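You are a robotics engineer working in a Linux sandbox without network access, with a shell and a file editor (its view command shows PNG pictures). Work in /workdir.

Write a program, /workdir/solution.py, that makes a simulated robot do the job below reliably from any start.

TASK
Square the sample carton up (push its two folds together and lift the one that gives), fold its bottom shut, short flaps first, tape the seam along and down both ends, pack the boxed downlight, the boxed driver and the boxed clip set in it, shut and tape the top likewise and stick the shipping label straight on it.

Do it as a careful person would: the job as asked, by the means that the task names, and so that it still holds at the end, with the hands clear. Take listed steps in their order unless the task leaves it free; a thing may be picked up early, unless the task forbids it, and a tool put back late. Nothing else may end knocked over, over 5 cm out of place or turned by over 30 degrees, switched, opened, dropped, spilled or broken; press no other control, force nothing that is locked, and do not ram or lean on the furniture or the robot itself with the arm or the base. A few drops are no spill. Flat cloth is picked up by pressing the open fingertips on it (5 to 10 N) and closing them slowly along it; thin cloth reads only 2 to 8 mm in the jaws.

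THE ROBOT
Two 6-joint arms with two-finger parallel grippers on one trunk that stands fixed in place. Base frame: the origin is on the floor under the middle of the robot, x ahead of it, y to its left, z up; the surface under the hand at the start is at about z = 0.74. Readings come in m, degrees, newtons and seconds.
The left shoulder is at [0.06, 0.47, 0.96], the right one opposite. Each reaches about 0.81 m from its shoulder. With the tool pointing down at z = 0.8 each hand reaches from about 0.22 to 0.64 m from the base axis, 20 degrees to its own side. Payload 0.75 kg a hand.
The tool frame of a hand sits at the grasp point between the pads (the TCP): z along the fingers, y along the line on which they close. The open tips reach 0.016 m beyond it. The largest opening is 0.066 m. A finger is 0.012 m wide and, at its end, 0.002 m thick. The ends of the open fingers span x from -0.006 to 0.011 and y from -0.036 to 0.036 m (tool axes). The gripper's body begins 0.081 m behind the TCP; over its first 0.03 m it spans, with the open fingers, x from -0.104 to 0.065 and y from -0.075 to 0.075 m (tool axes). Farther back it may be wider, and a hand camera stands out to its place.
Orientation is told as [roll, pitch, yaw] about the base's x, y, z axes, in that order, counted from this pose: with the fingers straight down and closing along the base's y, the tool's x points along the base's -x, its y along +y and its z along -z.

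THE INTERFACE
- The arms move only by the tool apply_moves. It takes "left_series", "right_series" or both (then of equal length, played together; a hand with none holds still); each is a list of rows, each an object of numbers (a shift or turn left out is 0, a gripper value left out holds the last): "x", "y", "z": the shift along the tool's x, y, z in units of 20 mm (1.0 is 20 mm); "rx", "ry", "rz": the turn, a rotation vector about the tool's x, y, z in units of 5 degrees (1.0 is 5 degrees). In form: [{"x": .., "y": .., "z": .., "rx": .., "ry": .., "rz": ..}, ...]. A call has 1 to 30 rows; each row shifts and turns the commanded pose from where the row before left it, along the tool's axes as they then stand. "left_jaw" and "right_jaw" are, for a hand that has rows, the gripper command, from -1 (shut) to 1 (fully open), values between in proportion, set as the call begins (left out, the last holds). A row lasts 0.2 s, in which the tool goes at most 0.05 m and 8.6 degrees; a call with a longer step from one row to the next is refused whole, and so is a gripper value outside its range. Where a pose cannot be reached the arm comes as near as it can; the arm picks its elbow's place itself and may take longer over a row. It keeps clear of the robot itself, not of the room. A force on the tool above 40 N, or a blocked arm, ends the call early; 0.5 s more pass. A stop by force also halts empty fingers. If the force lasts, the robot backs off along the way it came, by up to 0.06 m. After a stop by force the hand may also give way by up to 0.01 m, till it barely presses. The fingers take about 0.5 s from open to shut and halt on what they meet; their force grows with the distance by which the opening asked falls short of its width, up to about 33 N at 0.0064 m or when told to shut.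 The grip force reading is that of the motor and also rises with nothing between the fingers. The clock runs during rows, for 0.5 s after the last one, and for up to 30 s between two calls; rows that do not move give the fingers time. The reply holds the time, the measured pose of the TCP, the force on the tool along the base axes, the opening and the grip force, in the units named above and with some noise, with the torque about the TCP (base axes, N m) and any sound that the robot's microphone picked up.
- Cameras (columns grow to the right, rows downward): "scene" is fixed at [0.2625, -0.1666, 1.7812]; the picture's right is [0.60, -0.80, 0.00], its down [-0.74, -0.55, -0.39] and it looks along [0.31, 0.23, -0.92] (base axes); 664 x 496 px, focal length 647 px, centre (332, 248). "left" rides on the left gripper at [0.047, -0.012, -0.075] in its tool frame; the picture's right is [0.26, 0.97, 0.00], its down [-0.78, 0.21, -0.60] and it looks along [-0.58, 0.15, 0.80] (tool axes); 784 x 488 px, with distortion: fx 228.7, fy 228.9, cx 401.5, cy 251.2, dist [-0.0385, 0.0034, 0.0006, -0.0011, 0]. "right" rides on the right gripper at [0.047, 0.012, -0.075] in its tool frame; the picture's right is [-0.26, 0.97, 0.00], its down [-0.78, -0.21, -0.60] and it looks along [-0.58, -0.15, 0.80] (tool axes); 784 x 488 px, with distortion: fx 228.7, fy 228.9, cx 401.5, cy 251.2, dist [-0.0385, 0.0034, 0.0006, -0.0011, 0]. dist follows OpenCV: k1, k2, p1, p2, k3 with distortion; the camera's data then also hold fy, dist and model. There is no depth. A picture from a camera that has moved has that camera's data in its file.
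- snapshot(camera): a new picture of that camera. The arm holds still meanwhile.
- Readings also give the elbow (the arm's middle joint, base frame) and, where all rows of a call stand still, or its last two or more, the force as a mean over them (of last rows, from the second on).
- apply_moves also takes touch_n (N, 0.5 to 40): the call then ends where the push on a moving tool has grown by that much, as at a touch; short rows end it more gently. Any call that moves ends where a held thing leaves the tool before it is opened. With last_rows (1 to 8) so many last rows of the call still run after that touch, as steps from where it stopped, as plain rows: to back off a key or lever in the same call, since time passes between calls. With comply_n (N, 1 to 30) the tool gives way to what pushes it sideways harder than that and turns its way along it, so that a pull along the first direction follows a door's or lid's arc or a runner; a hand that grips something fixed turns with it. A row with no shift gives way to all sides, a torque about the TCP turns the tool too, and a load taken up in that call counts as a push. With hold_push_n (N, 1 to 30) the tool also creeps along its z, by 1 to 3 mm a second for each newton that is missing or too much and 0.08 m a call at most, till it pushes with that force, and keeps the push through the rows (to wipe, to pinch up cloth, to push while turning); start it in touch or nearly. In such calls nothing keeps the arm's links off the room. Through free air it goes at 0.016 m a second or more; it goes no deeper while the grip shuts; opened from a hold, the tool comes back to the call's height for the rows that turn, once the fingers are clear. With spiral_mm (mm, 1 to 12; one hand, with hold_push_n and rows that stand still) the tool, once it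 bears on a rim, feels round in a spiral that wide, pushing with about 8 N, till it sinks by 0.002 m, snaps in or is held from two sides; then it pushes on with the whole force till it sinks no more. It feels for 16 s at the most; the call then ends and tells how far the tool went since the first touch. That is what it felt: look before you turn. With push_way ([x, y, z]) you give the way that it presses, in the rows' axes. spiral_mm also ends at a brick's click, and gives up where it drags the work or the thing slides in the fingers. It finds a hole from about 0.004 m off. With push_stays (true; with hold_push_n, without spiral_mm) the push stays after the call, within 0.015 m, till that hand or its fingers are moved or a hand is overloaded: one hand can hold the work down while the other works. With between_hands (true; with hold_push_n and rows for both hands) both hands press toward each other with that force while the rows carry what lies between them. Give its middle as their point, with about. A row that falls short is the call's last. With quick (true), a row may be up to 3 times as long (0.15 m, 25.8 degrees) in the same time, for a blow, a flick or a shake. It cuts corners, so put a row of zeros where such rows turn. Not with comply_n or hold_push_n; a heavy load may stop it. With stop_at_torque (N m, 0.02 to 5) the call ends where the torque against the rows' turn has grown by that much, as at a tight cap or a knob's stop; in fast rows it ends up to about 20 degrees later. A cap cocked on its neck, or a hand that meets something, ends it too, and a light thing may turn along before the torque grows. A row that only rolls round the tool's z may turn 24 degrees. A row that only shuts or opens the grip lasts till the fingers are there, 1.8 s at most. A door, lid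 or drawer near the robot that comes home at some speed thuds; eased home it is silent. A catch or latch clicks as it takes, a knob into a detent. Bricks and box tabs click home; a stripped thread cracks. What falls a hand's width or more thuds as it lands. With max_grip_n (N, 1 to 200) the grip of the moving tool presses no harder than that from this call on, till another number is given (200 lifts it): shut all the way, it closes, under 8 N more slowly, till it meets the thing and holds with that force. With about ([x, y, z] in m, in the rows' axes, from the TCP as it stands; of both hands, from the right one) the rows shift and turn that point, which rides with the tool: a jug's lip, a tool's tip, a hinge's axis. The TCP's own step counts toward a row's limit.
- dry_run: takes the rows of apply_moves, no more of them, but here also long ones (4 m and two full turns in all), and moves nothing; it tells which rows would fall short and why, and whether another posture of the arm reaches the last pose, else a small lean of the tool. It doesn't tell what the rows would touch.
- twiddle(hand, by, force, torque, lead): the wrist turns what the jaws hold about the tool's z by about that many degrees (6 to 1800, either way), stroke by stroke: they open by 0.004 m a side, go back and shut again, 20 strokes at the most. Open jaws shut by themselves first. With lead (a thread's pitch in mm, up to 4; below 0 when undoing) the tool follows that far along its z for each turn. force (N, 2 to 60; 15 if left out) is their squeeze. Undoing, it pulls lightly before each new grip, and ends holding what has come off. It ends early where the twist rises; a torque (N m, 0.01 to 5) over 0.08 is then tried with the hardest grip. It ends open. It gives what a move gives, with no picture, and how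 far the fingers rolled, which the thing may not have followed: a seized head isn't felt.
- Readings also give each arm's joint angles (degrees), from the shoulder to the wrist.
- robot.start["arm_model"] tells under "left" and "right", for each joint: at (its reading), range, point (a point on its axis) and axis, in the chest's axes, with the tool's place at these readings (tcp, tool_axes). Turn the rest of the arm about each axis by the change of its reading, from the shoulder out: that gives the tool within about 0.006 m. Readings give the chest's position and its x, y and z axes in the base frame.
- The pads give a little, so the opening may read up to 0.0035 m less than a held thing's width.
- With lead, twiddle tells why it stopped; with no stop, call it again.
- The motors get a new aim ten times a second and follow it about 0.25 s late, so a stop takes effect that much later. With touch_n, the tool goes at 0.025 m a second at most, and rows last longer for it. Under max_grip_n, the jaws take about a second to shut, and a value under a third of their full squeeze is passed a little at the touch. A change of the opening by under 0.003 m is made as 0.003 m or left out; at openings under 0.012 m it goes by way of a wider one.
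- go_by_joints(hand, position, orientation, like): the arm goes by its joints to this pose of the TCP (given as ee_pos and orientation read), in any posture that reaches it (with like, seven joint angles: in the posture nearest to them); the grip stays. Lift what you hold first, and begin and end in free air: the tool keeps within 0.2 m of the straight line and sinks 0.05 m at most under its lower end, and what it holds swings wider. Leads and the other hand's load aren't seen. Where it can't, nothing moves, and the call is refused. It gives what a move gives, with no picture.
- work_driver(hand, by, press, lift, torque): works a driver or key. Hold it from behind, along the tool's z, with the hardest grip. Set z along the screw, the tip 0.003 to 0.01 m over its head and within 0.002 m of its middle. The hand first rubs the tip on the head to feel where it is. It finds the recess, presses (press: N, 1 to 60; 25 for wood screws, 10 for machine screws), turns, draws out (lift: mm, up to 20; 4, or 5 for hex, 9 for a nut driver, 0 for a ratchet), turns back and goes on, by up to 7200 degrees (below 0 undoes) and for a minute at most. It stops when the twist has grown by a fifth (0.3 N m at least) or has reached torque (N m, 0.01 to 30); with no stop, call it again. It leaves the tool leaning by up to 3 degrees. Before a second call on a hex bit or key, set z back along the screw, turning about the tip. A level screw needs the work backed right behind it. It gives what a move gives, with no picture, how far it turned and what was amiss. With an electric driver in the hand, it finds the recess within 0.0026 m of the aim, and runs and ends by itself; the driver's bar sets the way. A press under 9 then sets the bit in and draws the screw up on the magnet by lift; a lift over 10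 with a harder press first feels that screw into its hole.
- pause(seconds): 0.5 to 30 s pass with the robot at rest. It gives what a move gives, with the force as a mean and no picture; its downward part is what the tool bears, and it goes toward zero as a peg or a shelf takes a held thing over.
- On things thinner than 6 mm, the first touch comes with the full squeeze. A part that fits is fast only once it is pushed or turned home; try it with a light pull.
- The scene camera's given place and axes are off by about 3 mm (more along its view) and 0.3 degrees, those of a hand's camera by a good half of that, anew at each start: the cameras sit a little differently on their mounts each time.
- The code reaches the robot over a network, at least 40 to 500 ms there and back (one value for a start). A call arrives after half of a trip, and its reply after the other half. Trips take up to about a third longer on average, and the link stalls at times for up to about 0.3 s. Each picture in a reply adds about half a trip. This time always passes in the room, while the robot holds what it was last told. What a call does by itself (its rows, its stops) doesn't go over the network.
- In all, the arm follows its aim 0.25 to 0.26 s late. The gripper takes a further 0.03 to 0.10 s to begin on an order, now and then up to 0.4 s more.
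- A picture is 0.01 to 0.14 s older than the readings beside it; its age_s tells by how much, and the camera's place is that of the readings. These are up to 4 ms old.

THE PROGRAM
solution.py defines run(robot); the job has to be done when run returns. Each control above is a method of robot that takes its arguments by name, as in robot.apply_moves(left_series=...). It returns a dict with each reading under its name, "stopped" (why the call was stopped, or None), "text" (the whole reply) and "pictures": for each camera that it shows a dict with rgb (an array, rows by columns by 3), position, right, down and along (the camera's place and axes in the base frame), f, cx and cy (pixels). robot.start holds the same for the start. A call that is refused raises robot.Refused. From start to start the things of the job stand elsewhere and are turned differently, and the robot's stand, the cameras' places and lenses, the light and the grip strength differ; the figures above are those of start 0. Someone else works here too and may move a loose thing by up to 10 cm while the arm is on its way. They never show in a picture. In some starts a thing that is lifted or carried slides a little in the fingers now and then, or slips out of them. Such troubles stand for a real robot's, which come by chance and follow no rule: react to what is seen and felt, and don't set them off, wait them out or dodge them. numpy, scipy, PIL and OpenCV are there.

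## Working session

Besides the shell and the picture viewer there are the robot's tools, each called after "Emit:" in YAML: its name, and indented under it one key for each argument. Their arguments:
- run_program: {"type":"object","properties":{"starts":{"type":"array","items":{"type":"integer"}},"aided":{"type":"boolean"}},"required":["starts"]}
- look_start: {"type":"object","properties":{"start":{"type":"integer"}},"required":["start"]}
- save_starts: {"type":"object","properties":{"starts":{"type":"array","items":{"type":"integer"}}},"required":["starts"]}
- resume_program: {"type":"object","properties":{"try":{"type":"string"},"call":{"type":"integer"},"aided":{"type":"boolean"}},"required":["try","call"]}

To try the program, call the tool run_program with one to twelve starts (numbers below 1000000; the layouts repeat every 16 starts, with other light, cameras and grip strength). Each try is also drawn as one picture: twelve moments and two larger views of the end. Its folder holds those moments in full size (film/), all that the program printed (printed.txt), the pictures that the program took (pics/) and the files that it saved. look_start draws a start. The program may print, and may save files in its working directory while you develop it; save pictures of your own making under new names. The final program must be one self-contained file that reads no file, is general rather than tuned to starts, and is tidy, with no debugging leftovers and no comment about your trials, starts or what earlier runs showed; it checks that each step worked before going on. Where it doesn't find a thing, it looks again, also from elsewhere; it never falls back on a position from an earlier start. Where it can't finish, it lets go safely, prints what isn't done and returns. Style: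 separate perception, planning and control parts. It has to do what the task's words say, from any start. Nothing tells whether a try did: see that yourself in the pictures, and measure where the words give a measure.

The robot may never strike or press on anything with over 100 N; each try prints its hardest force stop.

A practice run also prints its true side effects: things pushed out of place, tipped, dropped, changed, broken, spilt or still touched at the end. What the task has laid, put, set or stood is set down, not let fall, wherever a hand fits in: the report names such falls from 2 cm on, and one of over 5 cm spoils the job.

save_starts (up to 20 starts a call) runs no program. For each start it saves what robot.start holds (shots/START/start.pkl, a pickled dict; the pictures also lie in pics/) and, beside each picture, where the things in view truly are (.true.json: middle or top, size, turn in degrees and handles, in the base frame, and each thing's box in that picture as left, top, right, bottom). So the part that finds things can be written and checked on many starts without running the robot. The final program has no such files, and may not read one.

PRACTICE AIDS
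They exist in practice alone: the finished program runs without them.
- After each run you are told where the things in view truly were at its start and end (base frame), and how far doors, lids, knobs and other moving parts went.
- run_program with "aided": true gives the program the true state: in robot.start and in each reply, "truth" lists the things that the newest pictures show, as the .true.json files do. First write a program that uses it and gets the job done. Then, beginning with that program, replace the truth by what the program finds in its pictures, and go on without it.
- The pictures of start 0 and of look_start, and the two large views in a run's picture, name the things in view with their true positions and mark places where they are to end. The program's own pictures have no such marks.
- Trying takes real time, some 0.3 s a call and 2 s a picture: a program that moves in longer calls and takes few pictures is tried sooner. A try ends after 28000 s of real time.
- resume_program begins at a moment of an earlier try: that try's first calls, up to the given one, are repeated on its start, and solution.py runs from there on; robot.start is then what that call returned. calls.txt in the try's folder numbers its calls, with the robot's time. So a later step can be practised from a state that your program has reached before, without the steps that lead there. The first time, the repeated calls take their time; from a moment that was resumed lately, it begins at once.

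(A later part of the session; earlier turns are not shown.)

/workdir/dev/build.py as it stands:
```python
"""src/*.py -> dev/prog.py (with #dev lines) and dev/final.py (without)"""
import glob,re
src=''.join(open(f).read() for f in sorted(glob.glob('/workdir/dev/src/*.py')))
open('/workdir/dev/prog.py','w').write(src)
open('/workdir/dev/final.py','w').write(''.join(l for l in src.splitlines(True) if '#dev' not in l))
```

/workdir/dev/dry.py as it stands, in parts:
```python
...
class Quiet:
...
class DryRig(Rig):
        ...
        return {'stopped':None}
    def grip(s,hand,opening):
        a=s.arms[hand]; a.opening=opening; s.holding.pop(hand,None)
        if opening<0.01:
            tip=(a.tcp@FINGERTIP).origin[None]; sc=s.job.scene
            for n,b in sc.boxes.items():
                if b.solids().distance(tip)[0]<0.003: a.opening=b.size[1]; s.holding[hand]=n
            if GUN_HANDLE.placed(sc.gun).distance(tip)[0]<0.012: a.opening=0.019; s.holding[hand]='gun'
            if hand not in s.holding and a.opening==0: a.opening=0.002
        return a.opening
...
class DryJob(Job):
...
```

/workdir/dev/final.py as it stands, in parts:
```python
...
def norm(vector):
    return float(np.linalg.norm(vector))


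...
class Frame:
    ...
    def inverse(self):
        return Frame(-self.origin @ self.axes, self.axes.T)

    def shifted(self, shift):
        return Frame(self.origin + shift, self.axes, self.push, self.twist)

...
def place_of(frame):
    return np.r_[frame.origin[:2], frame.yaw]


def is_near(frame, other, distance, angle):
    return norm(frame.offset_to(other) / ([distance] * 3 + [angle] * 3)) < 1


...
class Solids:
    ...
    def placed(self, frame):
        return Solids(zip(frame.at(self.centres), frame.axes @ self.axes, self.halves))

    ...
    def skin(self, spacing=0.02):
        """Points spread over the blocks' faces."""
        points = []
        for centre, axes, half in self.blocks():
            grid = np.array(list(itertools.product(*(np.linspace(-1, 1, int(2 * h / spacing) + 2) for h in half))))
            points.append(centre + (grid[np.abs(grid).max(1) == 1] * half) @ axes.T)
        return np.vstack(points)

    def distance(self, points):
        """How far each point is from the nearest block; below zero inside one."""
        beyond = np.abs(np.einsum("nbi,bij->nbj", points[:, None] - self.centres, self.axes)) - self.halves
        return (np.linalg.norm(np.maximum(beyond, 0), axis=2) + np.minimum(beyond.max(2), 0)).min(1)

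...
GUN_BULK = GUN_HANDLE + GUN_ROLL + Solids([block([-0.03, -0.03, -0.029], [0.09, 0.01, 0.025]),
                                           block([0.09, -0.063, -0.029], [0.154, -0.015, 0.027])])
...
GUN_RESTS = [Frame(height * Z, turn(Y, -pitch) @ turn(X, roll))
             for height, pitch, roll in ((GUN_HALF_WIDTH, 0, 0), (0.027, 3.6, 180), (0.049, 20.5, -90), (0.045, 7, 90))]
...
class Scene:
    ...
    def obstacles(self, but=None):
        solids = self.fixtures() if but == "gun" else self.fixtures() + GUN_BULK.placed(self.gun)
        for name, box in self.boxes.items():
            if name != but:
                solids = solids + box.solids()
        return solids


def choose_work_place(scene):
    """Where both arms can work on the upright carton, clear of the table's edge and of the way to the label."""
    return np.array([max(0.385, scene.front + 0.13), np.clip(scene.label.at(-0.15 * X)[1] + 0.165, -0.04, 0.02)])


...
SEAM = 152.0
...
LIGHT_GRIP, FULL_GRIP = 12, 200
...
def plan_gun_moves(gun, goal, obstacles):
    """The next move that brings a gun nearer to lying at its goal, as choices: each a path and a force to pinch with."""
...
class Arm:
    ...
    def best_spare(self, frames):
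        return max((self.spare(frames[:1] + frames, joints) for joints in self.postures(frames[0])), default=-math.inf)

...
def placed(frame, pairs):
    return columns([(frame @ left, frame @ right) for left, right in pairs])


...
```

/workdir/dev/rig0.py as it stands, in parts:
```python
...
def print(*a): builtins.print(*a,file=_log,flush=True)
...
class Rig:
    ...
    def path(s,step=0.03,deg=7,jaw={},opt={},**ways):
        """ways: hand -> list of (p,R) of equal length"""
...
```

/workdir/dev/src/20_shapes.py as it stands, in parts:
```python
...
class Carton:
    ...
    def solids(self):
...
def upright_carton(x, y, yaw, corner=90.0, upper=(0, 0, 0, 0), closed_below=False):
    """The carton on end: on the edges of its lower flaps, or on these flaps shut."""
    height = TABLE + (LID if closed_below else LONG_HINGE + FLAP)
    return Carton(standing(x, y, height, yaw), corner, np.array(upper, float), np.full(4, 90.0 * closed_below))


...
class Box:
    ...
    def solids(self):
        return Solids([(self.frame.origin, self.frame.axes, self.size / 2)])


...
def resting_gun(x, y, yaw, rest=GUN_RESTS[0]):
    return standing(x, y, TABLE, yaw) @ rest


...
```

```bash
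cd /workdir && cat dev/src/47_plan_tape.py dev/src/40_planning.py; cat dev/dry_more.py dev/t_slide.py dev/exp/drops.py dev/dryall.sh
```

```text
# ======================================================================================
# Planning: the tape gun. While it is held, the right arm's tool is the gun's frame moved to its roller.
# ======================================================================================

GUN_WEIGHT, GUN_BALANCE, GUN_OPENING = 4.5, np.array([0.02, -0.01, 0.0]), 0.044
GUN_NOSE = np.array([0.147, -0.058, -GUN_HALF_WIDTH])
LIGHT_GRIP, FULL_GRIP = 12, 200
GUN_LEANS, GUN_SWEEPS = ((7, 7), (10, 7), (13, 7), (13, 3), (16, 0)), (-20, -35, -50, -65)


@dataclass
class GunLift:
    """How the lying gun is taken up and laid back.

    The hand leans sideways to keep the forearm off its stop, and pitches to allow for the gun's sag. The gun
    rolls up from its side with its nose near the table, and sweeps round meanwhile to spare the wrist.
    """
    gun: Frame
    lean: float
    pitch: float
    sweep: float

    def grip(self, up=0.0):
        tilt = turn(X, self.lean + 50 * up) @ turn(Y, self.pitch - 50 * up)
        return self.gun @ GUN_GRIP.shifted(up * Z).turned(tilt) @ FINGERTIP

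    @property
    def hang(self):
        """How the gun hangs in the hand as it is gripped."""
        return np.r_[ZERO, rotvec((turn(X, self.lean) @ turn(Y, self.pitch)).T)]

    def rollers(self):
        def rolled(share, up):
            axes = turn(Z, self.sweep * share) @ self.gun.axes @ turn(Y, 28 * share) @ turn(X, 58 * share)
            return Frame(self.gun.at(GUN_NOSE) + up * Z, axes) @ Frame(ROLLER - GUN_NOSE)

        return [rolled(k / 10, min(0.01, 0.005 * k)) for k in range(11)] + [rolled(1.2, 0.05), rolled(1.45, 0.15)]

    def taking(self):
        """The fingertips' path down to the handle and up with the gun."""
        fingers = gun_as_tool(self.hang, 90).inverse() @ FINGERTIP
        return [self.grip(0.13), self.grip(0.06)] + [roller @ fingers for roller in self.rollers()]

    def laying(self, hang):
        """The fingertips' path that lays the gun back. It has slid in the jaws, but squares itself as it rolls."""
        held, lying = gun_as_tool(hang), gun_as_tool(self.hang + hang * [1, 0, 0, 0, 0, 0], 90)
        return [roller.shifted(0.002 * Z) @ held.blend(lying, done).inverse() @ FINGERTIP
                for roller, done in zip(self.rollers()[::-1], np.r_[0, 0, np.linspace(0, 1, 11)])]


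def is_clear(tips, obstacles):
    """Whether the right arm has a posture for these fingertips in which the hand touches nothing."""
    tcp = tips @ FINGERTIP.inverse()
    return bool(joint_solutions("right", tcp)) and obstacles.distance(tcp.at(OPEN_HAND)).min() > 0.003


def gun_courses(gun, goal, obstacles, shares):
    """Level frames through which the lying gun slides to a goal, or by these shares of the shift and the turn."""
    start, body = place_of(gun), GUN_BULK.placed(standing(*gun.origin[:2], 0, gun.yaw).inverse() @ gun)
    for moved, turned in shares:
        end = start + np.r_[moved * (goal.origin[:2] - start[:2]), turned * wrap(goal.yaw - gun.yaw)]
        for course in plan_slides(body, start, end, obstacles, [(0, -0.07, 0.07)] * 2)[:2]:
            yield [resting_gun(*place) for place in [start] + course]


def plan_gun_slides(gun, goal, obstacles):
    """Paths of the fingertips that pinch the handle from above and slide the gun."""
    aside = math.copysign(1, gun.axes[2, 2]) * GUN_GRIP.origin[1]
    grips = [Frame([along, aside, -0.014], turn(X, roll) @ turn(Y, pitch) @ turn(Z, back) @ DOWN)
             for roll in (0, 14, -14) for back in (0, 180)
             for along, pitch in ((-0.06, 0), (-0.06, -20), (-0.045, -40), (-0.12, 0), (-0.085, 20), (-0.135, 30))]
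    grips = [grip for grip in grips if is_clear(resting_gun(*place_of(gun)) @ grip, obstacles)]
    for course in gun_courses(gun, goal, obstacles, ((1, 1), (1, 0.5), (0.5, 0.5), (0.6, 0.15))) if grips else ():
        yield from ([frame @ grip for frame in course] for grip in grips)


def strokes(points, gun, push=ZERO):
    """Paths of the shut fingertips through points, with the hand leaning toward its shoulder and clear of the gun."""
    toward = bearing(shoulder("right") - points[0])
    for lean, aside, back in itertools.product((0, 20, 35, 45, 55), (0, 30, -30), (0, 180)):
        axes = leaning(toward + aside, lean, toward + aside + back)
        if GUN_BULK.placed(gun).distance((Frame(points[0] + 0.01 * Z, axes) @ FINGERTIP.inverse()).at(SHUT_HAND)).min() > 0:
            yield [Frame(point, axes, push) for point in points]


def plan_gun_drags(gun, goal, obstacles):
    """For a gun whose handle is out of reach: paths on which the fingertips press on its side and draw it nearer."""
    for course, along in itertools.product(gun_courses(gun, goal, obstacles, ((1, 0), (0.5, 0))), (0.03, 0.07)):
        yield from strokes([frame.at([along, 0.0, TAPE_HALF + 0.002]) for frame in course], gun, -12 * Z)


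def plan_gun_tippings(gun):
    """For a gun that stands on edge: paths on which the fingertips tip it over on to its plate."""
    for spot in (gun.at([*ROLL, 0]) + 0.035 * Z, gun.at(ROLLER)):
        if spot[2] > TABLE + 0.08:
            yield from strokes([spot + side * gun.axes[:, 2] for side in (0.05, -0.04)], gun)


def plan_gun_turnings(gun):
    """For a gun on its wrong side: paths that lift it by the handle's end till it hangs, and lay it down the other way."""
    level = standing(*gun.origin[:2], TABLE, gun.yaw + 180)
    stops = ((0.125, 0.022, 15), (0.096, 0.14, 10), (0.03, 0.23, 0), (0.03, 0.315, -5), (0.07, 0.315, 45), (0.07, 0.275, 45),
             (0.015, 0.25, 35), (-0.06, 0.195, 20), (-0.108, 0.12, 10), (-0.125, 0.031, 0))
    for back, roll in itertools.product((0, 180), (0, 10, -10)):
        yield [level @ Frame([x, GUN_GRIP.origin[1], z], turn(Y, -pitch) @ turn(X, roll) @ turn(Z, back) @ DOWN) @ FINGERTIP
               for x, z, pitch in stops]


def plan_gun_moves(gun, goal, obstacles):
    """The next move that brings a gun nearer to lying at its goal, as choices: each a path and a force to pinch with."""
    if abs(gun.axes[2, 2]) < 0.5:
        choices = [(plan_gun_tippings(gun), 0)]
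    else:
        over = gun.axes[2, 2] < 0
        goal = goal.turned(turn(Z, 180 * over))
        choices = [(plan_gun_turnings(gun), LIGHT_GRIP)] if over and is_near(gun, goal, 0.05, 25) else []
        choices += [(plan_gun_slides(gun, goal, obstacles), FULL_GRIP), (plan_gun_drags(gun, goal, obstacles), 0)]
    for paths, force in choices:
        for path in paths:
            if all(is_clear(tips, obstacles) for tips in path[::-1]):
                yield [hover_over(path[0].pushing()).shifted(0.03 * Z)] + path + [hover_over(path[-1].pushing())], force


def gun_as_tool(hang, most=(10, 9, 30)):
    """The roller as the hand's tool. The wrist can make good only so much of each turn of the gun in the jaws."""
    roller = GUN_GRIP.inverse() @ hanging(hang) @ Frame(ROLLER)
    return Frame(roller.origin, GUN_GRIP.axes.T @ spin(np.clip(hang[3:], np.negative(most), most)))


def rolling(x, z, slope, push=(0, 0)):
    """The roller in the carton's frame, z above the shut flaps. The handle rises toward +x with the slope."""
    return Frame([x, 0, LID + z], turn(Z, 180) @ turn(Y, slope) @ np.column_stack([X, Z, -Y]), [push[0], 0, push[1]])


def pried(roller, angle):
    """The aim for a roller that the hand presses on by turning the gun about the grip."""
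    grip = Frame(GUN_GRIP.origin - ROLLER)
    return (roller @ grip @ Frame(axes=turn(Z, angle)) @ grip.inverse()).pushing(roller.push)


# The near wall takes no steeper gun: the strip of tape that runs down to the roller would lean on its edge.
WALL_SLOPES = {FAR_END: 110.0, NEAR_END: 35.0}
# Heights on an end wall: where the roller is first pressed on, and to which it then runs.
WALL_START, WALL_RUNS = -0.036, {FAR_END: (-0.053, -0.008), NEAR_END: (-0.057, -0.016)}
# How far sideways of its aim the roller ends at the first, second and third press, as the handle shifts in the jaws.
WALL_DRIFTS = {FAR_END: (-0.005, -0.002, -0.002), NEAR_END: (0.002, -0.004, -0.004)}
# The torque about the grip with which the roller bears hard enough for the tape to stick, and the widest pry.
WALL_TORQUES, MOST_PRY = {FAR_END: 0.86, NEAR_END: 0.68}, 23.0


def on_wall(end, z, pry=0.0, force=0.0, gap=0.0):
    """The roller on the wall at one end of the seam."""
    return pried(rolling(end * (END + ROLLER_RADIUS + gap), z, WALL_SLOPES[end], (-end * force, 0)), end * pry)


def on_top(x, force=0.0, gap=0.0, slope=80.0):
    """The roller on the seam. At this slope it lies right under the grip, so the push does not pry."""
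    return rolling(x, ROLLER_RADIUS + gap, slope, (0, -force))


def plan_leaving_seam():
    """Up from the far wall and back over the carton. The gun leans, so that the wrist stays bent."""
    return [rolling(x, 0.06, slope).shifted(y * Y).turned(turn(X, lean))
            for x, y, slope, lean in ((END + 0.04, 0, 50, -20), (0.0, 0.08, 75, -20), (-0.08, 0.16, 70, 0))]


def holding_aside(force=0.0, up=0.0):
    """The open left fingertips on the far flap, leaning out of the gun's way."""
    return Frame([0.03, -0.064, LID + 0.003 + up], leaning(-90, 30, 270), -force * Z)


def plan_end_views(carton, end):
    """Poses from which the hand at that end of the seam sees the tape on the wall and on the top."""
    eyes = [carton.frame.at([end * out, -end * aside, LID + up]) for out, aside, up in ((0.26, 0.17, 0.15), (0.24, 0.07, 0.14))]
    return [peering(eye, carton.frame.at([end * END, 0.0, LID]), 120 + 45 * end) for eye in eyes]


# ======================================================================================
# Planning: paths and postures
# ======================================================================================

# A parked hand is up at its own side, and its camera looks at the middle of the table.
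PARKED = np.array([-25.0, -21.0, 100.0, 41.0, 108.0, -12.0])
CAMERA_PLACE = np.array([0.047, 0.0, -0.075])


def densify(paths, step, swing=6.0):
    """Paths of equally many frames, cut alike into short steps. Their first frames are left out."""
    dense = [[] for _ in paths]
    for legs in zip(*(zip(path, path[1:]) for path in paths)):
        count = 1
        for a, b in legs:
            offset = a.offset_to(b)
            count = max(count, math.ceil(max(norm(offset[:3]) / step, norm(offset[3:]) / swing,
                                             norm(b.push - a.push) / 3, norm(b.twist - a.twist) / 0.2) - 1e-6))
        for frames, (a, b) in zip(dense, legs):
            frames += [a.blend(b, k / count) for k in range(1, count + 1)]
    return dense


def trace(hand, joints, tcps, margin=1.0):
    """The joint angles with which an arm follows closely spaced poses without a leap."""
    course = []
    for tcp in tcps:
        steps = [wrap(solution - joints) for solution in joint_solutions(hand, tcp)]
        if not steps:
            raise OutOfReach(f"the {hand} arm is too short to reach {np.round(tcp.origin, 2)}")
        step = min(steps, key=norm)
        joints = joints + step
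        if joint_margin(joints) < margin or np.abs(step).max() > 60:
            raise OutOfReach(f"the {hand} arm's joints cannot follow at {np.round(tcp.origin, 2)}: {joints.round()}")
        course.append(joints)
    return course


def first_good(options, merit, enough):
    """The first option with enough merit, or else the best."""
    rated = []
    for option in options:
        rated.append((merit(option), option))
        if rated[-1][0] >= enough:
            break
    return max(rated, key=lambda pair: pair[0])[1]


def peering(eye, target, side):
    """The fingertip's frame with which the hand's camera, standing out to one side, sees the target."""
    axes = axes_along(np.asarray(target) - eye, level(side)) @ turn(Y, 12)
    return Frame(eye - axes @ CAMERA_PLACE, axes) @ FINGERTIP


def calibration_tour(hand, target):
    """Poses that look at the target from many sides and with many turns of the wrist."""
    s = SIDE[hand]
    y = max(s * target[1], -0.06)
    stops = [(0.30, 0.42, 1.08, 30), (0.44, 0.34, 1.05, 75), (0.44, 0.12, 1.10, 110), (0.28, 0.10, 1.09, 60),
             (0.22, 0.26, 1.06, 0), (0.34, 0.13, 1.08, -30), (0.48, 0.30, 1.09, -75), (0.30, 0.18, 1.12, -130),
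             (0.40, 0.44, 1.08, -110)]
    return [peering(np.array([x, s * (y + aside), z]), target, 180 + s * roll) for x, aside, z, roll in stops]


def lookouts(hand, target):
    """Poses at the hand's own side, clear of the upright carton, from which its camera sees the target and the far corner."""
    s = SIDE[hand]
    eyes = [np.array([x, s * y, z]) for x, y, z in ((0.24, 0.3, 1.15), (0.44, 0.28, 1.14), (0.42, 0.5, 1.1))]
    looks = [(eye, target) for eye in eyes] + [(np.array([0.5, s * 0.55, 1.05]), np.array([0.95, s * y, TABLE])) for y in (0.9, 0.45)]
    return [peering(eye, spot, bearing((eye - spot) * [1, 0.5, 0] - 0.2 * X)) for eye, spot in looks]
import os
GUN_SKIN=GUN_BULK.skin(0.015); HANG=eval(os.environ.get('HANG','[(-6,1,0),(0,9,5),(0,12,-20)]'))
def see_held_gun(s,*a):
    r,d,p=HANG[min(s.pries,2)]; G=GUN_GRIP.origin
    s.hang=np.array([0.007*s.pries,0,0,r,d,p]); s.right.tool=gun_as_tool(s.hang)
def see_gun(s,*a): s.pries=0; return s.scene.gun
def tape_wall(s,end):
    F=s.carton.frame; s.see_held_gun(); s.rig.move(right=[F@on_wall(end,WALL_START,gap=0.006),F@on_wall(end,WALL_START,14,4.5)]+[F@on_wall(end,z,17,4.5) for z in WALL_RUNS[end]]+[F@on_wall(end,WALL_RUNS[end][-1],3,gap=0.012)]); s.pries+=1
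if os.environ.get('SLOPE'): WALL_SLOPES[NEAR_END]=float(os.environ['SLOPE'])
DryJob.seat_gun=lambda s:None
DryJob.see_held_gun,DryJob.see_gun,DryJob.tape_wall=see_held_gun,see_gun,tape_wall
def held(s,q,sk,op):
    if s.holding.get('right')=='gun' and s.right.weight and s.right.tool is not FINGERTIP:
        sc=s.job.scene; P=(Posture('right',q['right']).tcp@s.right.tool@Frame(-ROLLER)).at(GUN_SKIN)
        s.note('G fixt',sc.obstacles(but='gun').distance(P).min(),0.012); s.note('G left',arm_solids('left',q['left'],op['left']).distance(P).min(),0.015)
        if norm(P.mean(0)[:2]-s.job.carton.frame.origin[:2])>0.36 or 1: s.note('r carton',s.job.carton.solids().distance(sk['right']).min(),0.01)
DryRig.held=held
_pack=Job.put_in
def put_in(s,name,*p):
    s.rig.watch_carton=True; _ap=s.approach; s.approach=lambda *a,**k:Job.approach(s,*a,**k); _pack(s,name,*p); s.carton.inside=name; s.rig.watch_carton=False; del s.approach
DryJob.put_in=put_in
prog.seen_inside=lambda views,carton,name:1.0*(getattr(carton,'inside',None)==name)
FROM=os.environ.get('SKIP')
if FROM: DryJob.return_gun=lambda s:None; DryJob.tape_seam=lambda s:(s.rig.move(left=[s.left.aim.pushing().shifted(0.06*Z)]),s.park('left'))
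DryJob.see_label=lambda s,near,*a:near
prog.fit_held_label=lambda views,held,droops,screen:held
_lab=Job.lay_label
def lay_label(s):
    s.rig.watch_carton=True; s.approach=lambda *a,**k:Job.approach(s,*a,**k); _lab(s); s.rig.watch_carton=False; del s.approach; s.notes+=[l for l in prog.DEV.lines if 'label grip' in l]
DryJob.lay_label=lay_label
if os.environ.get('LABEL'):
    def only_label(s):
        s.work=choose_work_place(s.scene); s.scene.boxes={}; s.carton=upright_carton(*s.work,SEAM,90,[90]*4,True)
    DryJob.steps=lambda s:[('',lambda:only_label(s)),('label',s.lay_label),('press',s.press_label)]
_held=held
def held2(s,q,sk,op):
    _held(s,q,sk,op)
    for h in HANDS:
        a=s.arms[h]
        if a.load in BOX_SIZES:
            sc=s.job.scene; F=Posture(h,q[h]).tcp@FINGERTIP@s.job.box_grip.inverse(); P=Box(F,sc.boxes[a.load].size).solids().skin(0.02)
            if F.origin[2]>TABLE+0.065: s.note('B '+'near',sc.obstacles(but=a.load).distance(P).min(),0.035)
DryRig.held=held2

def see_seam(s):
    s.see_carton()
    for hand,end in (("right",FAR_END),("left",NEAR_END)):
        P=plan_end_views(s.carton,end); s.rig.watch_carton=True; n=len(s.tour(hand,P)); s.rig.watch_carton=False; s.rig.note('views '+hand,n/1000,0.002)
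    s.seen=getattr(s,'seen',0)+1
    return [[],[TOP],[FAR_END,TOP,NEAR_END],[]][s.seen%3 if os.environ.get('AGAIN') else 0]
DryJob.see_seam=see_seam
DryJob.see_carton=lambda s,views=None:setattr(s,'carton',(s.expected+[s.carton])[0]) or setattr(s,'expected',[])
from dry import *
rng=np.random.default_rng(int(sys.argv[1])); prog.DEV=Quiet(); n=0; bad=[]; T=[]
for k in range(int(sys.argv[1]),16,2):
    job=DryJob(k); sc=job.scene; job.work=choose_work_place(sc); sc.boxes={}; C=upright_carton(*job.work,SEAM,90,[90]*4); obs=sc.obstacles(but='gun')+C.solids(); home=sc.gun; got=0
    while got<5:
        g=lying_gun(*(home.origin[:2]+[0.05,0.05]+rng.uniform(-.17,.17,2)),rng.uniform(-180,180)); P=GUN_BULK.placed(g).skin(0.02)
        if obs.distance(P).min()<0.003 or P[:,0].min()<sc.front: continue
        got+=1; n+=1; t0=time.time(); cur=g; out=[]
        for _ in range(4):
            if is_near(cur,home,.025,15): break
            path=next((p for p in plan_gun_slides(cur,home,obs) if job.right.best_spare(p)>3),None)
            if path is None: out.append('none'); break
            grip=cur.inverse()@path[1]; G=[t@grip.inverse() for t in densify([path[1:-1]],0.02)[0]]
            out.append('%.0f'%(1000*min(obs.distance(GUN_BULK.placed(f).skin(0.02)).min() for f in G))); cur=G[-1]
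        T.append(time.time()-t0)
        if 'none' in out or len(out)>1 or (out and int(out[0])<-3): bad.append('%d %s %s'%(k,(place_of(g)*[1e3,1e3,1]).round().astype(int),out))
print(n,'t max %.1f'%max(T),*bad,sep='\n')
import sys; sys.path.insert(0,'/workdir/dev')
import harness
from prog import *
def drops(job,dev,mark):
    rig=job.rig; rng=np.random.default_rng(int(abs(rig.calibration.numbers[0])*1e6))
    for k in range(3):
        job.persist(job.take_gun,('right',))
        F=upright_carton(0.385,-0.04,SEAM,90,closed_below=bool(rng.integers(2))).frame
        home=job.right.aim; back=rng.random()<0.6
        far=F@plan_leaving_seam()[2] if back else F@on_wall(FAR_END,0.03,gap=0.04)
        a,b=(far,home) if back else (home,far); u=rng.uniform(0.1,0.8)
        if back: rig.move(right=[far])
        rig.move(right=[a.blend(b,u)])
        dev.log('DROP',back,'%.2f'%u,job.right.pose.origin*1000)
        call=rig.call
        def loose(name,**kw):
            rig.call=call; del rig.__dict__['call']
            return call(name,max_grip_n=1,right_jaw=-1,**kw)
        rig.call=loose
        try: rig.move(right=[b]*4); rig.wait(2)
        except Trouble as e: pass
        rig.call('apply_moves',right_series=[{}],max_grip_n=200)
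        job.right.unload(); job.let_go('right')
        rig.look_around(); job.tour('right',lookouts('right',np.array([0.6,-0.7,TABLE])))
        dev.things('LANDED','gun'); mark('landed')
        job.persist(job.return_gun,('right',),tries=2)
        dev.things('BACK','gun')
def run(robot): harness.run(robot,steps=1,extra=drops)
#!/bin/bash
cd /workdir; (./py dev/dry.py 0,1,2,3,4,5,6,7 > /tmp/d1.txt 2>&1 &  ./py dev/dry.py 8,9,10,11,12,13,14,15 > /tmp/d2.txt 2>&1; wait); cat /tmp/d1.txt /tmp/d2.txt | grep -E "FAIL|Error|File" | cut -c1-330;  cat /tmp/d1.txt /tmp/d2.txt | grep -oE "[a-zA-Z]+( [a-z]+)* -?[0-9]+ \([a-z_]+" | awk '{k=$0; sub(/ -?[0-9]+ /," ",k); v=$(NF-1); if(!(k in m)||v<m[k])m[k]=v; n[k]++} END{for(k in m)print k")",m[k],"x"n[k]}' | sort | tr '\n' ';'
```

```bash
cd /workdir && grep -n "def resting_gun" -B22 -A14 dev/src/20_shapes.py; grep -n "def find_gun" -B3 -A42 dev/src/30_perception.py; grep -n "RED\b" dev/src/*.py; cat dev/t_lost.py dev/t_boxes.py
```

```text
193-ROLLER, ROLLER_RADIUS = np.array([0.1425, -0.0515, 0.0]), 0.011
194-ROLL, ROLL_RADIUS, HUB_RADIUS, TAPE_HALF = (0.0365, 0.0102), 0.053, 0.036, 0.025
195-GUN_HANDLE = Solids([block([-0.152, -0.0264, -0.0147], [-0.024, -0.006, 0.0147])])
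196-GUN_HUBS = [Solids(disc(*ROLL, HUB_RADIUS, z - 0.0005, z + 0.0005, 12)) for z in (TAPE_HALF, -TAPE_HALF)]
197-GUN_ROLL = Solids(disc(*ROLL, ROLL_RADIUS, -TAPE_HALF, TAPE_HALF, 12))
198-GUN_TAPE = GUN_ROLL + Solids(disc(*ROLLER[:2], ROLLER_RADIUS, -TAPE_HALF, TAPE_HALF, 4) + [
199-    ([0.114, -0.0002, 0.0], turn(Z, -50.2), [0.0576, 0.0003, TAPE_HALF])])
200-GUN_PLATE = Solids([block([-0.038, -0.03, -0.029], [0.069, 0.027, -0.026]),
201-                    ([0.09, -0.016, -0.0275], turn(Z, -43), [0.055, 0.016, 0.0015]),
202-                    ([0.05, -0.031, -0.0275], turn(Z, -8), [0.089, 0.01, 0.0015])])
203-GUN_BULK = GUN_HANDLE + GUN_ROLL + Solids([block([-0.03, -0.03, -0.029], [0.09, 0.01, 0.025]),
204-                                           block([0.09, -0.063, -0.029], [0.154, -0.015, 0.027])])
205-# How it can rest: on its plate as it should, on its other side, upside down on its roll, and upright on its roller.
206-GUN_RESTS = [Frame(height * Z, turn(Y, -pitch) @ turn(X, roll))
207-             for height, pitch, roll in ((GUN_HALF_WIDTH, 0, 0), (0.027, 3.6, 180), (0.049, 20.5, -90), (0.045, 7, 90))]
208-
209-
210-def hanging(slip):
211-    """The gun against where it would be if ideally held, after a shift along its axes and a turn about the grip."""
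212-    return Frame(GUN_GRIP.origin, spin(slip[3:])) @ Frame(slip[:3] - GUN_GRIP.origin)
213-
214-
215:def resting_gun(x, y, yaw, rest=GUN_RESTS[0]):
216-    return standing(x, y, TABLE, yaw) @ rest
217-
218-
219-# The label about its middle, x pointing along it toward its feeder.
220-THIRD, LABEL_HALF = 0.038, np.array([0.057, 0.038, 0.0002])
221-LABEL = Solids([block(-LABEL_HALF, LABEL_HALF)])
222-FEEDER_HEIGHT = 0.075
223-FEEDER = Solids([block([-0.034, -0.06, -FEEDER_HEIGHT], [0.086, 0.06, 0.0])])
224-
225-
226-def drooping_label(held, droops):
227-    """The label as it hangs from its first third, which is given by the frame at its inner end."""
228-    second = held @ Frame(axes=turn(Y, droops[0]))
229-    thirds = (held @ Frame(-THIRD * X), second, second @ Frame(THIRD * X, turn(Y, droops[1])))
454-    return [part.placed(frame) for part in [GUN_HANDLE, *GUN_HUBS, GUN_ROLL, GUN_PLATE]]
455-
456-
457:def find_gun(views, near=None, screen=None):
458-    """The frame of the tape gun, however it rests on the table, or None."""
459-    shapes = [lambda v, rest=rest: gun_parts(resting_gun(*v, rest)) for rest in GUN_RESTS]
460-    found = locate(views, GUN_COLOURS, shapes, TABLE + 0.045, np.arange(-180, 180, 8), near, screen, WIDE_AREA)
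461-    return found and resting_gun(*found[1], GUN_RESTS[found[0]])
462-
463-
464-def find_label(views):
465-    """The frame of the label on its feeder, or None. It is the white patch with the dark feeder round it."""
466-    height, yaws = TABLE + FEEDER_HEIGHT, np.arange(-60, 61, 6)
467-    paper = sum(view.plan(view.layer(PAPER)[0] * view.clear, height) for view in views)
468-    dark = sum(view.plan((view.light < 0.55 * view.level) * view.clear, height) for view in views)
469-    scores = []
470-    for yaw in yaws:
471-        white, feeder = (shadow(part.placed(standing(0, 0, height, yaw)), 100 * Z, height, ZERO, 32).astype(np.float32)
472-                         for part in (LABEL, FEEDER))
473-        scores.append(cv2.filter2D(paper, -1, white) * cv2.filter2D(dark, -1, feeder * (1 - white)))
474-    for place in peaks(np.array(scores) * (GRID[..., 1] > -0.66), yaws, 5):
475-        fit = fit_place(views, [PAPER], lambda v: [LABEL.placed(standing(*v[:2], height, v[2]))], height, place)
476-        DEV.fit = fit  #dev
477-        if fit:
478-            return standing(*fit.numbers[:2], height, fit.numbers[2])
479-    return None
480-
481-
482-def fit_held_label(views, held, droops, screen):
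483-    """The frame of the pinched third of the label, from where it should be, or None."""
484-    def slid(numbers):
485-        return held @ Frame([*numbers[:2], 0], turn(Z, numbers[2]))
486-
487-    fits = [fit_outline(views, [PAPER], lambda v: [drooping_label(slid(v), v[3:])], [0, 0, yaw, *droops],
488-                        [0.005, 0.005, 6, 3, 3], screen=screen) for yaw in (0, 12, -12)]
489-    fit = max(fits, key=lambda fit: fit.merit)
490-    DEV.log("   held label", fit.numbers * [1e3, 1e3, 1, 1, 1], fit.matched, fit.expected)  #dev
491-    return slid(fit.numbers) if fit.share > 0.5 and fit.matched >= 15 else None
492-
493-
494-def find_laid_label(views, near, screen):
495-    """The frame of the label where it lies flat, near a given frame, or None."""
496-    height = near.origin[2]
497-    found = locate(views, [PAPER], [lambda v: [LABEL.placed(standing(*v[:2], height, v[2]))]], height,
498-                   near.yaw + np.arange(-30, 31, 6), np.r_[near.origin[:2], near.yaw], screen)
499-    return found and standing(*found[1][:2], height, found[1][2])
dev/src/30_perception.py:23:RED = Colour((0.7, -0.03), 0.13, dimmest=0.2)
dev/src/30_perception.py:24:HUB = replace(RED, on_dark=True)
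dev/src/30_perception.py:25:GLOSSY_RED = Colour((0.15, -0.12), 0.3, strongest=9.0, dimmest=0.22, on_dark=True)
dev/src/30_perception.py:607:HELD_GUN_COLOURS = [GLOSSY_RED, HUB, HUB, TAPE]
from off import *
import multiprocessing as mp
class D:
    def log(s,*a): pass
def one(d):
    prog.DEV=D(); out=[]
    r=Run(d); L=[l for l in open(d+'/log.txt')]
    for l in L:
        if 'LANDED' not in l: continue
        c=int(l.split('/')[0]); c0=max(int(x.split('/')[0]) for x in L if 'DROP' in x and int(x.split('/')[0])<c)
        vs=[r.view(i) for i,m in enumerate(r.meta) if c0<m['call']<=c]; S=r.job.scene; screen=S.obstacles(but='gun')
        res=[]
        for V in (vs[:3],vs):
            t=time.time(); prog.DEV.fit=None; g=find_gun(V,place_of(r.job.gun_start),screen) or find_gun(V,screen=screen); f=prog.DEV.fit
            res.append('%s (%.0fs)'%(g and ((g.origin*1000).round(),round(g.yaw),round(g.axes[2,2]),f.matched,f.expected),time.time()-t))
        out.append('%s %s | %s'%(d[-8:],l.strip().split('gun')[1],res))
    return out
if __name__=='__main__':
    for o in mp.Pool(2).map(one,sorted(d for p in sys.argv[1:] for d in glob.glob('/workdir/runs/%s*'%p)),1): print('\n'.join(o))
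from off import *
import re,harness; prog.DEV=harness.Dev(); prog.DEV.log=lambda *a:None
none=Solids([block([5,5,5],[5.1,5.1,5.1])])
for name in sys.argv[1:]:
  for d in sorted(glob.glob('/workdir/runs/'+name)):
    try: r=Run(d)
    except Exception as e: continue
    sc=r.job.scene; out=[]
    calls=[m['call'] for m in r.meta]
    done=set()
    for l in open(d+'/log.txt'):
        m=re.match(r'(\d+)/\d+ T est \[(.*?)\] (\S+) boxed downlight \[(.*?)\] yaw (\S+)',l)
        if not m or int(m[1]) not in calls: continue
        i=calls.index(int(m[1])); j=i
        while r.meta[j]['camera']!='scene' and j>0: j-=1
        vs=[r.view(k) for k in range(j,i+1)]
        t=np.array(m[4].split(),float)/1000; yaw=float(m[5])
        key=(m[4],len(vs),vs[-1].frame.origin.round(2).tobytes())
        if key in done: continue
        done.add(key)
        res=[]
        for papers in (none,sc.papers()):
            b=find_box(vs,'downlight',papers,np.r_[t[:2]+[0.004,-0.003],yaw+2],TABLE+0.011*(t[2]>0.768),sc.fixtures())
            res.append('--' if b is None else '%.0f/%.0f/%.0f%s'%(norm(b.frame.origin[:2]-t[:2])*1000,abs(wrap(b.frame.yaw-yaw,180)),prog.DEV.fit.share*100,'' if b.size[1]>b.size[2] else 'N'))
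        out.append(res[0] if res[0]==res[1] else '%s>%s'%tuple(res))
    print(os.path.basename(d),*out,flush=True)
```

```bash
cd /workdir && cat dev/src/50_control.py
```

```text
# ======================================================================================
# Control
# ======================================================================================

ROW_TIME, MOST_ROWS, FAST = 0.2, 30, 0.24


class Arm:
    """One arm: where it truly is, where it is meant to be, and the command that gets it there.

    The joints are springs with friction. A command therefore lies beyond the aim by what they give
    under the arm's weight, the load and the force to exert, plus a trim learnt in free air.
    """
    STIFFNESS = np.array([88.0, 250.0, 245.0, 58.0, 100.0, 35.0])
    STICTION = np.array([0.23, 0.49, 0.43, 0.11, 0.09, 0.22])
    SAG_AT_WRIST = np.array([0.0, 1.45, 1.25, 0.0, 0.0, 0.0])
    SAG_AT_TCP = np.array([0.0, 0.65, 0.8, 2.4, 1.6, 0.0])

    def __init__(self, hand, calibration, reply):
        self.hand, self.calibration = hand, calibration
        self.trim, self.heading, self.grip_limit = np.zeros(6), np.zeros(6), FULL_GRIP
        self.note(reply)
        self.give_up_aim()
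        self.unload()

    def unload(self):
        self.tool, self.load, self.weight, self.weight_centre = FINGERTIP, None, 0.0, ZERO

    def note(self, reply):
        """Takes in the readings. The pose is read more finely than the joints, and so refines them."""
        axes = Rotation.from_euler("xyz", reply[self.hand + "_orientation"], degrees=True).as_matrix() @ DOWN
        self.reading = Frame(reply[self.hand + "_ee_pos"], axes)
        joints = np.delete(reply[self.hand + "_joint angles"], 2)
        posture = Posture(self.hand, joints)
        miss = posture.tcp.offset_to(self.reading)
        scale = np.array([1e4] * 3 + [math.degrees(20)] * 3)
        slope = posture.jacobian(posture.tcp.origin) * scale[:, None] * math.radians(1)
        miss = np.r_[miss[:3], np.radians(miss[3:])] * scale
        self.joints = joints + np.linalg.solve(slope.T @ slope + np.eye(6) / 0.05 ** 2, slope.T @ miss)
        self.opening = reply[self.hand + "_opening"]
        self.force = np.array(reply[self.hand + "_wrist_force"])
        self.torque = np.array(reply[self.hand + "_ft_torque"])

    def give_up_aim(self):
        self.command, self.planned, self.push, self.twist = self.reading, self.joints, ZERO, ZERO

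    @property
    def parked(self):
        return norm(self.planned - PARKED) < 5

    @property
    def tcp(self):
        return self.calibration.true_tcp(self.hand, self.joints)

    @property
    def pose(self):
        return self.tcp @ self.tool

    @property
    def aim(self):
        return (self.calibration.true_tcp(self.hand, self.planned) @ self.tool).pushing(self.push, self.twist)

    def course(self, frames, start=None, margin=1.0):
        """The joint readings at which the tool stands in each of some closely spaced frames."""
        offsets, foot, _ = self.calibration.of_arm(self.hand)
        tcps = [(frame @ self.tool.inverse()).shifted(-foot) for frame in frames]
        start = self.planned if start is None else start
        return [joints - offsets for joints in trace(self.hand, start + offsets, tcps, margin)]

    def spare(self, frames, start=None):
        """The least that the joints keep from their stops, and the wrist from straight, along a path."""
        try:
            path = ([self.aim] if start is None else []) + list(frames)
            course = self.course(densify([path], 0.03)[0], start, -30)
        except OutOfReach:
            return -math.inf
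        bend = np.sign((self.planned if start is None else start)[4])
        offsets = self.calibration.of_arm(self.hand)[0]
        return min(min(joint_margin(joints), joint_margin(joints + offsets), bend * joints[4]) for joints in course)

    def can_follow(self, frames, margin=4.0):
        return self.spare(frames) >= margin

    def can_hurry(self, way, then=()):
        """Whether the tool can go a way fast with no sudden swing of a joint, and then follow a path."""
        try:
            course = self.course(densify([[self.aim] + way], FAST * ROW_TIME)[0])
        except OutOfReach:
            return False
        return np.abs(np.diff([self.planned] + course, axis=0)).max() < 35 and self.can_follow(way + list(then))

    def postures(self, frame):
        """The joint readings that put the tool in a frame: with the wrist bent as usual, and flipped."""
        offsets, foot, _ = self.calibration.of_arm(self.hand)
        return [joints - offsets for joints in joint_solutions(self.hand, (frame @ self.tool.inverse()).shifted(-foot))]

    def best_spare(self, frames):
        return max((self.spare(frames[:1] + frames, joints) for joints in self.postures(frames[0])), default=-math.inf)

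    def posture_for(self, frames):
        """The joint readings at the first frame from which the arm follows the rest with most to spare."""
        path = list(frames[:1]) + list(frames)
        options = [(self.spare(path, joints), joints) for joints in self.postures(path[0])]
        spare, joints = max(options, key=lambda option: option[0], default=(0.0, None))
        DEV.log("   postures", options) if spare < 1 else None  #dev
        if spare < 1:
            raise OutOfReach(f"no posture of the {self.hand} arm suits the path from {np.round(path[0].origin, 2)}")
        return joints

    def springs(self, joints, push, twist):
        """By how much the joints give under the load and while the tool exerts a force and a torque."""
        posture = Posture(self.hand, joints + self.calibration.of_arm(self.hand)[0])
        torque = posture.jacobian((posture.tcp @ self.tool).origin).T @ np.r_[push, twist]
        torque += self.weight * posture.jacobian(posture.tcp.at(self.weight_centre))[2]
        return (np.degrees(torque / self.STIFFNESS) + self.SAG_AT_WRIST * posture.jacobian(posture.wrist)[2]
                + self.SAG_AT_TCP * posture.jacobian(posture.tcp.origin)[2])

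    def lead(self, joints, push=ZERO, twist=ZERO):
        """Makes these joints the aim, and gives the joints to command for it."""
        sprung = joints + self.springs(joints, push, twist)
        step = sprung - self.planned - self.springs(self.planned, self.push, self.twist)
        self.heading = np.where(np.abs(step) > 0.02, np.sign(step), self.heading)
        self.planned, self.push, self.twist = joints, push, twist
        led = sprung + self.STICTION * self.heading + self.trim
        self.led = np.clip(led, *JOINT_RANGES.T)  #dev
        return np.clip(led, *JOINT_RANGES.T)

    def correct(self):
        """Trims away what the arm now misses its aim by. For free air only."""
        miss = self.planned - self.joints
        self.trim = np.clip(self.trim + 0.9 * miss, -2.0, 2.0)
        self.heading = np.where(np.abs(miss) > 0.03, np.sign(miss), self.heading)

    def row(self, command):
        change = Frame().offset_to(self.command.inverse() @ command)
        self.command = command
        return dict(zip(("x", "y", "z", "rx", "ry", "rz"), map(float, change / ([0.02] * 3 + [5.0] * 3))))


class Rig:
    """Both arms and the cameras. All moves are given as true frames of the hands' tools."""

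    def __init__(self, robot):
        self.robot, self.calibration = robot, Calibration()
        self.arms = {hand: Arm(hand, self.calibration, robot.start) for hand in HANDS}
        self.left, self.right = self.arms.values()
        self.heard, self.at_rest = [], True

    def call(self, name, **arguments):
        try:
            reply = getattr(self.robot, name)(**arguments)
        except self.robot.Refused as refusal:
            raise OutOfReach(str(refusal)) from refusal
        for arm in self.arms.values():
            arm.note(reply)
        self.at_rest = name == "pause"
        if reply.get("heard"):
            self.heard.append(str(reply["heard"]))
        return reply

    def times_heard(self, sound):
        return sum(heard.count(sound) for heard in self.heard)

    def look(self, camera):
        if not self.at_rest:
            self.wait(0.9)
        picture = self.robot.snapshot(camera=camera)["pictures"][camera]
        view = View(camera, picture, {hand: (arm.joints, arm.opening) for hand, arm in self.arms.items()})
        DEV.saw(self, view)  #dev
        return self.calibration.correct(view)

    def look_around(self, *hands):
        """Views from the scene camera, from the parked hands and from the named ones."""
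        return [self.look(camera) for camera in ("scene",) + HANDS
                if camera not in HANDS or camera in hands or self.arms[camera].parked]

    def wait(self, seconds):
        while seconds > 0:
            self.call("pause", seconds=min(seconds, 30))
            seconds -= 30

    def move(self, speed=0.15, settle=False, jaws=None, **paths):
        """Takes each named hand's tool through its frames, the hands in step. Jaws are given as openings."""
        arms = [self.arms[hand] for hand in paths]
        dense = densify([[arm.aim] + list(paths[arm.hand]) for arm in arms], speed * ROW_TIME)
        courses = [arm.course(frames) for arm, frames in zip(arms, dense)]
        commands = [[Posture(arm.hand, arm.lead(joints, frame.push, frame.twist)).tcp for joints, frame in zip(course, frames)]
                    for arm, course, frames in zip(arms, courses, dense)]
        self.play(arms, [rest + rest[-1:] * (3 if settle else 1) for rest in commands], jaws or {})
        DEV.moved(self, arms, settle)  #dev
        if settle:
            self.settle(*paths)

    def play(self, arms, commands, jaws):
        """Sends commanded poses as rows. It goes on where only something has slid off a hand that carries nothing."""
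        while commands[0]:
            commands, done = densify([[arm.command] + rest for arm, rest in zip(arms, commands)], 0.048, 8.2), MOST_ROWS
            series = {arm.hand + "_series": [arm.row(command) for command in rest[:done]] for arm, rest in zip(arms, commands)}
            series.update({hand + "_jaw": 2 * opening / WIDEST - 1 for hand, opening in jaws.items()})
            stop = self.call("apply_moves", **series)["stopped"]
            slid = stop and re.search(r"row (\d+) \((\w+) hand\): the held thing left", stop)
            if slid and self.arms[slid[2]] in arms and not self.arms[slid[2]].load:
                done = int(slid[1]) - 1
                self.take_up(arms)
            else:
                self.check(stop, arms)
            commands = [rest[done:] for rest in commands]

    def take_up(self, moving):
        """A stop drops the commands of both arms. One that stood pressing on something does so again."""
        for arm in self.arms.values():
            dropped, arm.command = arm.command, arm.reading
            if arm not in moving and arm.push.any():
                self.call("apply_moves", **{arm.hand + "_series": [
                    arm.row(command) for command in densify([[arm.reading, dropped, dropped]], 0.01)[0]]})

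    def check(self, stop, moving):
        if stop:
            self.take_up(moving)
            for arm in moving:
                arm.give_up_aim()
            raise Trouble(f"a move was stopped: {stop}")

    def settle(self, *hands):
        """Brings hands that stand in free air onto their aims."""
        for most in (0.025, 0.012, 0.012):
            misses = {arm: arm.pose.offset_to(arm.aim) for arm in map(self.arms.get, hands)}
            off = [arm for arm, miss in misses.items() if norm(miss[:3]) > 0.001 or norm(miss[3:]) > 1]
            for arm in off:
                DEV.log("   SETTLE", arm.hand, most, misses[arm][:3] * 1000, arm.force) if norm(misses[arm][:3]) > 0.5 * most else None  #dev
                if norm(misses[arm][:3]) > most:
                    arm.trim = np.zeros(6)
                    raise Trouble(f"the {arm.hand} hand is held up by something")
                arm.correct()
            if off:
                self.move(**{arm.hand: [arm.aim] * 3 for arm in off})

    def press(self, way, **aims):
        """Brings tools up against surfaces with their aims' forces; gives how much farther that way each one lay.
        The force rises at the last, so that friction in the joints does not eat it up if the surface gives."""
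        farther = dict.fromkeys(aims, 0.0)
        for _ in range(2):
            self.move(**{hand: [aim.shifted(farther[hand] * way).pushing(aim.push - ease * way) for ease in (2, 0, 0)]
                         for hand, aim in aims.items()}, speed=0.02)
            farther = {hand: (self.arms[hand].pose.origin - aim.origin) @ way for hand, aim in aims.items()}
        return farther

    def swing(self, hand, joints):
        """Takes an arm to these joint readings by its joints, which may bend the wrist the other way.
        Where the robot finds no way there, it goes in stages."""
        try:
            self.go_by_joints(self.arms[hand], joints)
        except OutOfReach:
            for stage in np.linspace(self.arms[hand].joints, joints, 4)[1:]:
                self.go_by_joints(self.arms[hand], stage)

    def go_by_joints(self, arm, joints):
        arm.trim = np.zeros(6)
        led = arm.lead(np.array(joints, float))
        command = Posture(arm.hand, led).tcp
        orientation = Rotation.from_matrix(command.axes @ DOWN).as_euler("xyz", degrees=True)
        try:
            reply = self.call("go_by_joints", hand=arm.hand, position=command.origin.tolist(),
                              orientation=orientation.tolist(), like=np.insert(led, 2, 0.0).tolist())
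        except OutOfReach:
            arm.planned = arm.joints
            raise
        arm.command = command
        self.check(reply["stopped"], [arm])

    def grip(self, hand, opening, force=FULL_GRIP):
        """Sets the jaws, to press with this force at the most, and waits for them."""
        arm = self.arms[hand]
        limit, arm.grip_limit = {} if force == arm.grip_limit else {"max_grip_n": force}, force
        self.call("apply_moves", **{hand + "_series": [{}] * (8 if limit else 4), hand + "_jaw": 2 * opening / WIDEST - 1}, **limit)
```

```bash
cd /workdir && sed -i 's/lying_gun(/resting_gun(/' dev/dry.py && sed -i 's/def grip(s,hand,opening):/def grip(s,hand,opening,force=200):/' dev/dry.py && cat > dev/t_slide.py <<'E'
from dry import *
LANDED=[(705,-605,70,0),(726,-328,157,0),(715,-637,128,0),(739,-622,149,0),(638,-133,142,0),(471,-711,102,1),(694,-704,119,1),(781,-648,134,2)]
prog.DEV=Quiet()
def after(cur,path,force):
    if abs(cur.axes[2,2])<0.5:
        way=path[-2].origin-path[1].origin; way/=norm(way)
        return resting_gun(*(cur.origin[:2]+0.04*way[:2]),cur.yaw),'tip'
    if force==LIGHT_GRIP: return resting_gun(*cur.origin[:2],cur.yaw+180),'flip'
    if force: return path[-2]@path[1].inverse()@cur,'slide'
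    return cur.shifted(path[-2].origin-path[1].origin),'drag'
for k in map(int,sys.argv[1].split(',')):
    job=DryJob(k); sc=job.scene; job.work=choose_work_place(sc); sc.boxes={}; C=upright_carton(*job.work,SEAM,90,[90]*4); obs=sc.obstacles(but='gun')+C.solids(); home=sc.gun; res=[]
    for x,y,yaw,w in LANDED:
        cur=resting_gun(x/1000,y/1000,yaw,GUN_RESTS[w]); P=GUN_BULK.placed(cur).skin(0.02)
        if obs.distance(P).min()<0.003: res.append('x'); continue
        t0=time.time(); out=[]
        for _ in range(8):
            if cur.axes[2,2]>0.5 and is_near(cur,home,.025,15): break
            m=next((p for p in plan_gun_moves(cur,home,obs) if job.right.best_spare(p[0])>3),None)
            if m is None: out.append('NONE'); break
            cur,what=after(cur,*m); out.append(what)
        res.append('+'.join(out)+'(%.0f)'%(time.time()-t0))
    print(k,(place_of(home)*[1e3,1e3,1]).round(),*res,flush=True)
E
python3 dev/build.py; (timeout 500 ./py dev/t_slide.py 0,1,2,3,4,5,6,7 > /tmp/a.txt 2>&1 & timeout 500 ./py dev/t_slide.py 8,9,10,11,12,13,14,15 > /tmp/b.txt 2>&1; wait); cat /tmp/a.txt /tmp/b.txt
```

```text
0 [ 499. -357.    5.] drag+slide(2) drag+slide(1) drag+slide(1) drag+slide(1) x slide+slide+slide+slide+slide+slide+slide+slide(5) drag+slide+slide+slide+slide+slide+slide+slide(6) tip+drag+slide(2)
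1 [ 451. -434.   -6.] drag+slide(2) x drag+slide(2) drag+slide(2) x slide+slide+slide+slide+slide+slide+slide+slide(5) drag+slide+slide+slide+slide+slide+slide+slide(6) tip+drag+slide(2)
2 [ 399. -457.    5.] drag+slide(2) x drag+slide(2) drag+slide(2) x slide+slide+slide+slide+slide+slide+slide+slide(7) drag+slide+slide+slide+slide+slide+slide+slide(7) tip+drag+slide(3)
3 [ 399. -457.    5.] drag+slide(2) x drag+slide(2) drag+slide(2) x slide+slide+slide+slide+slide+slide+slide+slide(5) drag+slide+slide+slide+slide+slide+slide+slide(5) tip+drag+slide(2)
4 [ 456. -438.    6.] drag+slide(1) x drag+slide(1) drag+slide(2) x slide+slide+slide+slide+slide+slide+slide+slide(7) drag+slide+slide+slide+slide+slide+slide+slide(7) tip+drag+slide(2)
5 [ 399. -307.    5.] drag+slide(2) x drag+slide(2) drag+slide(2) x slide+slide+slide+slide+slide+slide+slide+slide(5) drag+slide+slide+slide+slide+slide+slide+slide(6) tip+drag+slide(2)
6 [ 449. -507.    5.] drag+slide(2) x drag+slide(2) drag+slide(2) x slide+slide+slide+slide+slide+slide+slide+slide(5) drag+slide+slide+slide+slide+slide+slide+slide(5) tip+drag+slide(3)
7 [ 374. -590.   13.] drag+slide(2) x drag+slide(2) drag+slide(2) x slide+slide+slide+slide+slide+slide+slide+slide(5) drag+slide+slide+slide+slide+slide+slide+slide(6) tip+drag+slide(3)
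8 [ 489. -484.   -8.] drag+slide(2) x drag+slide(1) drag+slide(1) x slide+slide+slide+slide+slide+slide+slide+slide(6) drag+slide+slide+slide+slide+slide+slide+slide(7) tip+drag+slide(2)
9 [ 399. -457.    5.] drag+slide(2) x drag+slide(2) drag+slide(2) x slide+slide+slide+slide+slide+slide+slide+slide(5) drag+slide+slide+slide+slide+slide+slide+slide(6) tip+drag+slide(3)
10 [ 516. -476.   30.] drag+slide(2) x drag+slide(2) drag+slide(2) x slide+slide+slide+slide+slide+slide+slide+slide(5) drag+slide+slide+slide+slide+slide+slide+slide(5) tip+drag+slide(2)
11 [ 428. -428.  -16.] drag+slide(2) x drag+slide(2) drag+slide(2) x slide+slide+slide+slide+slide+slide+slide+slide(5) drag+slide+slide+slide+slide+slide+slide+slide(4) tip+drag+slide(2)
12 [ 540. -461.   -9.] drag+slide(1) x drag+slide(1) drag+slide(1) x slide+slide+slide+slide+slide+slide+slide+slide(4) drag+slide+slide+slide+slide+slide+slide+slide(6) tip+drag+slide(2)
13 [ 482. -422.   10.] drag+slide(2) x drag+slide(2) drag+slide(2) x slide+slide+slide+slide+slide+slide+slide+slide(7) drag+slide+slide+slide+slide+slide+slide+slide(7) tip+drag+slide(2)
14 [ 371. -417.    6.] drag+slide(2) x drag+slide(2) drag+slide(2) x slide+slide+slide+slide+slide+slide+slide+slide(7) drag+slide+slide+slide+slide+slide+slide+slide(7) tip+drag+slide(3)
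15 [ 443. -366.    8.] drag+slide(2) x drag+slide(2) drag+slide(2) x slide+slide+slide+slide+slide+slide+slide+slide(7) drag+slide+slide+slide+slide+slide+slide+slide(7) tip+drag+slide(2)
```

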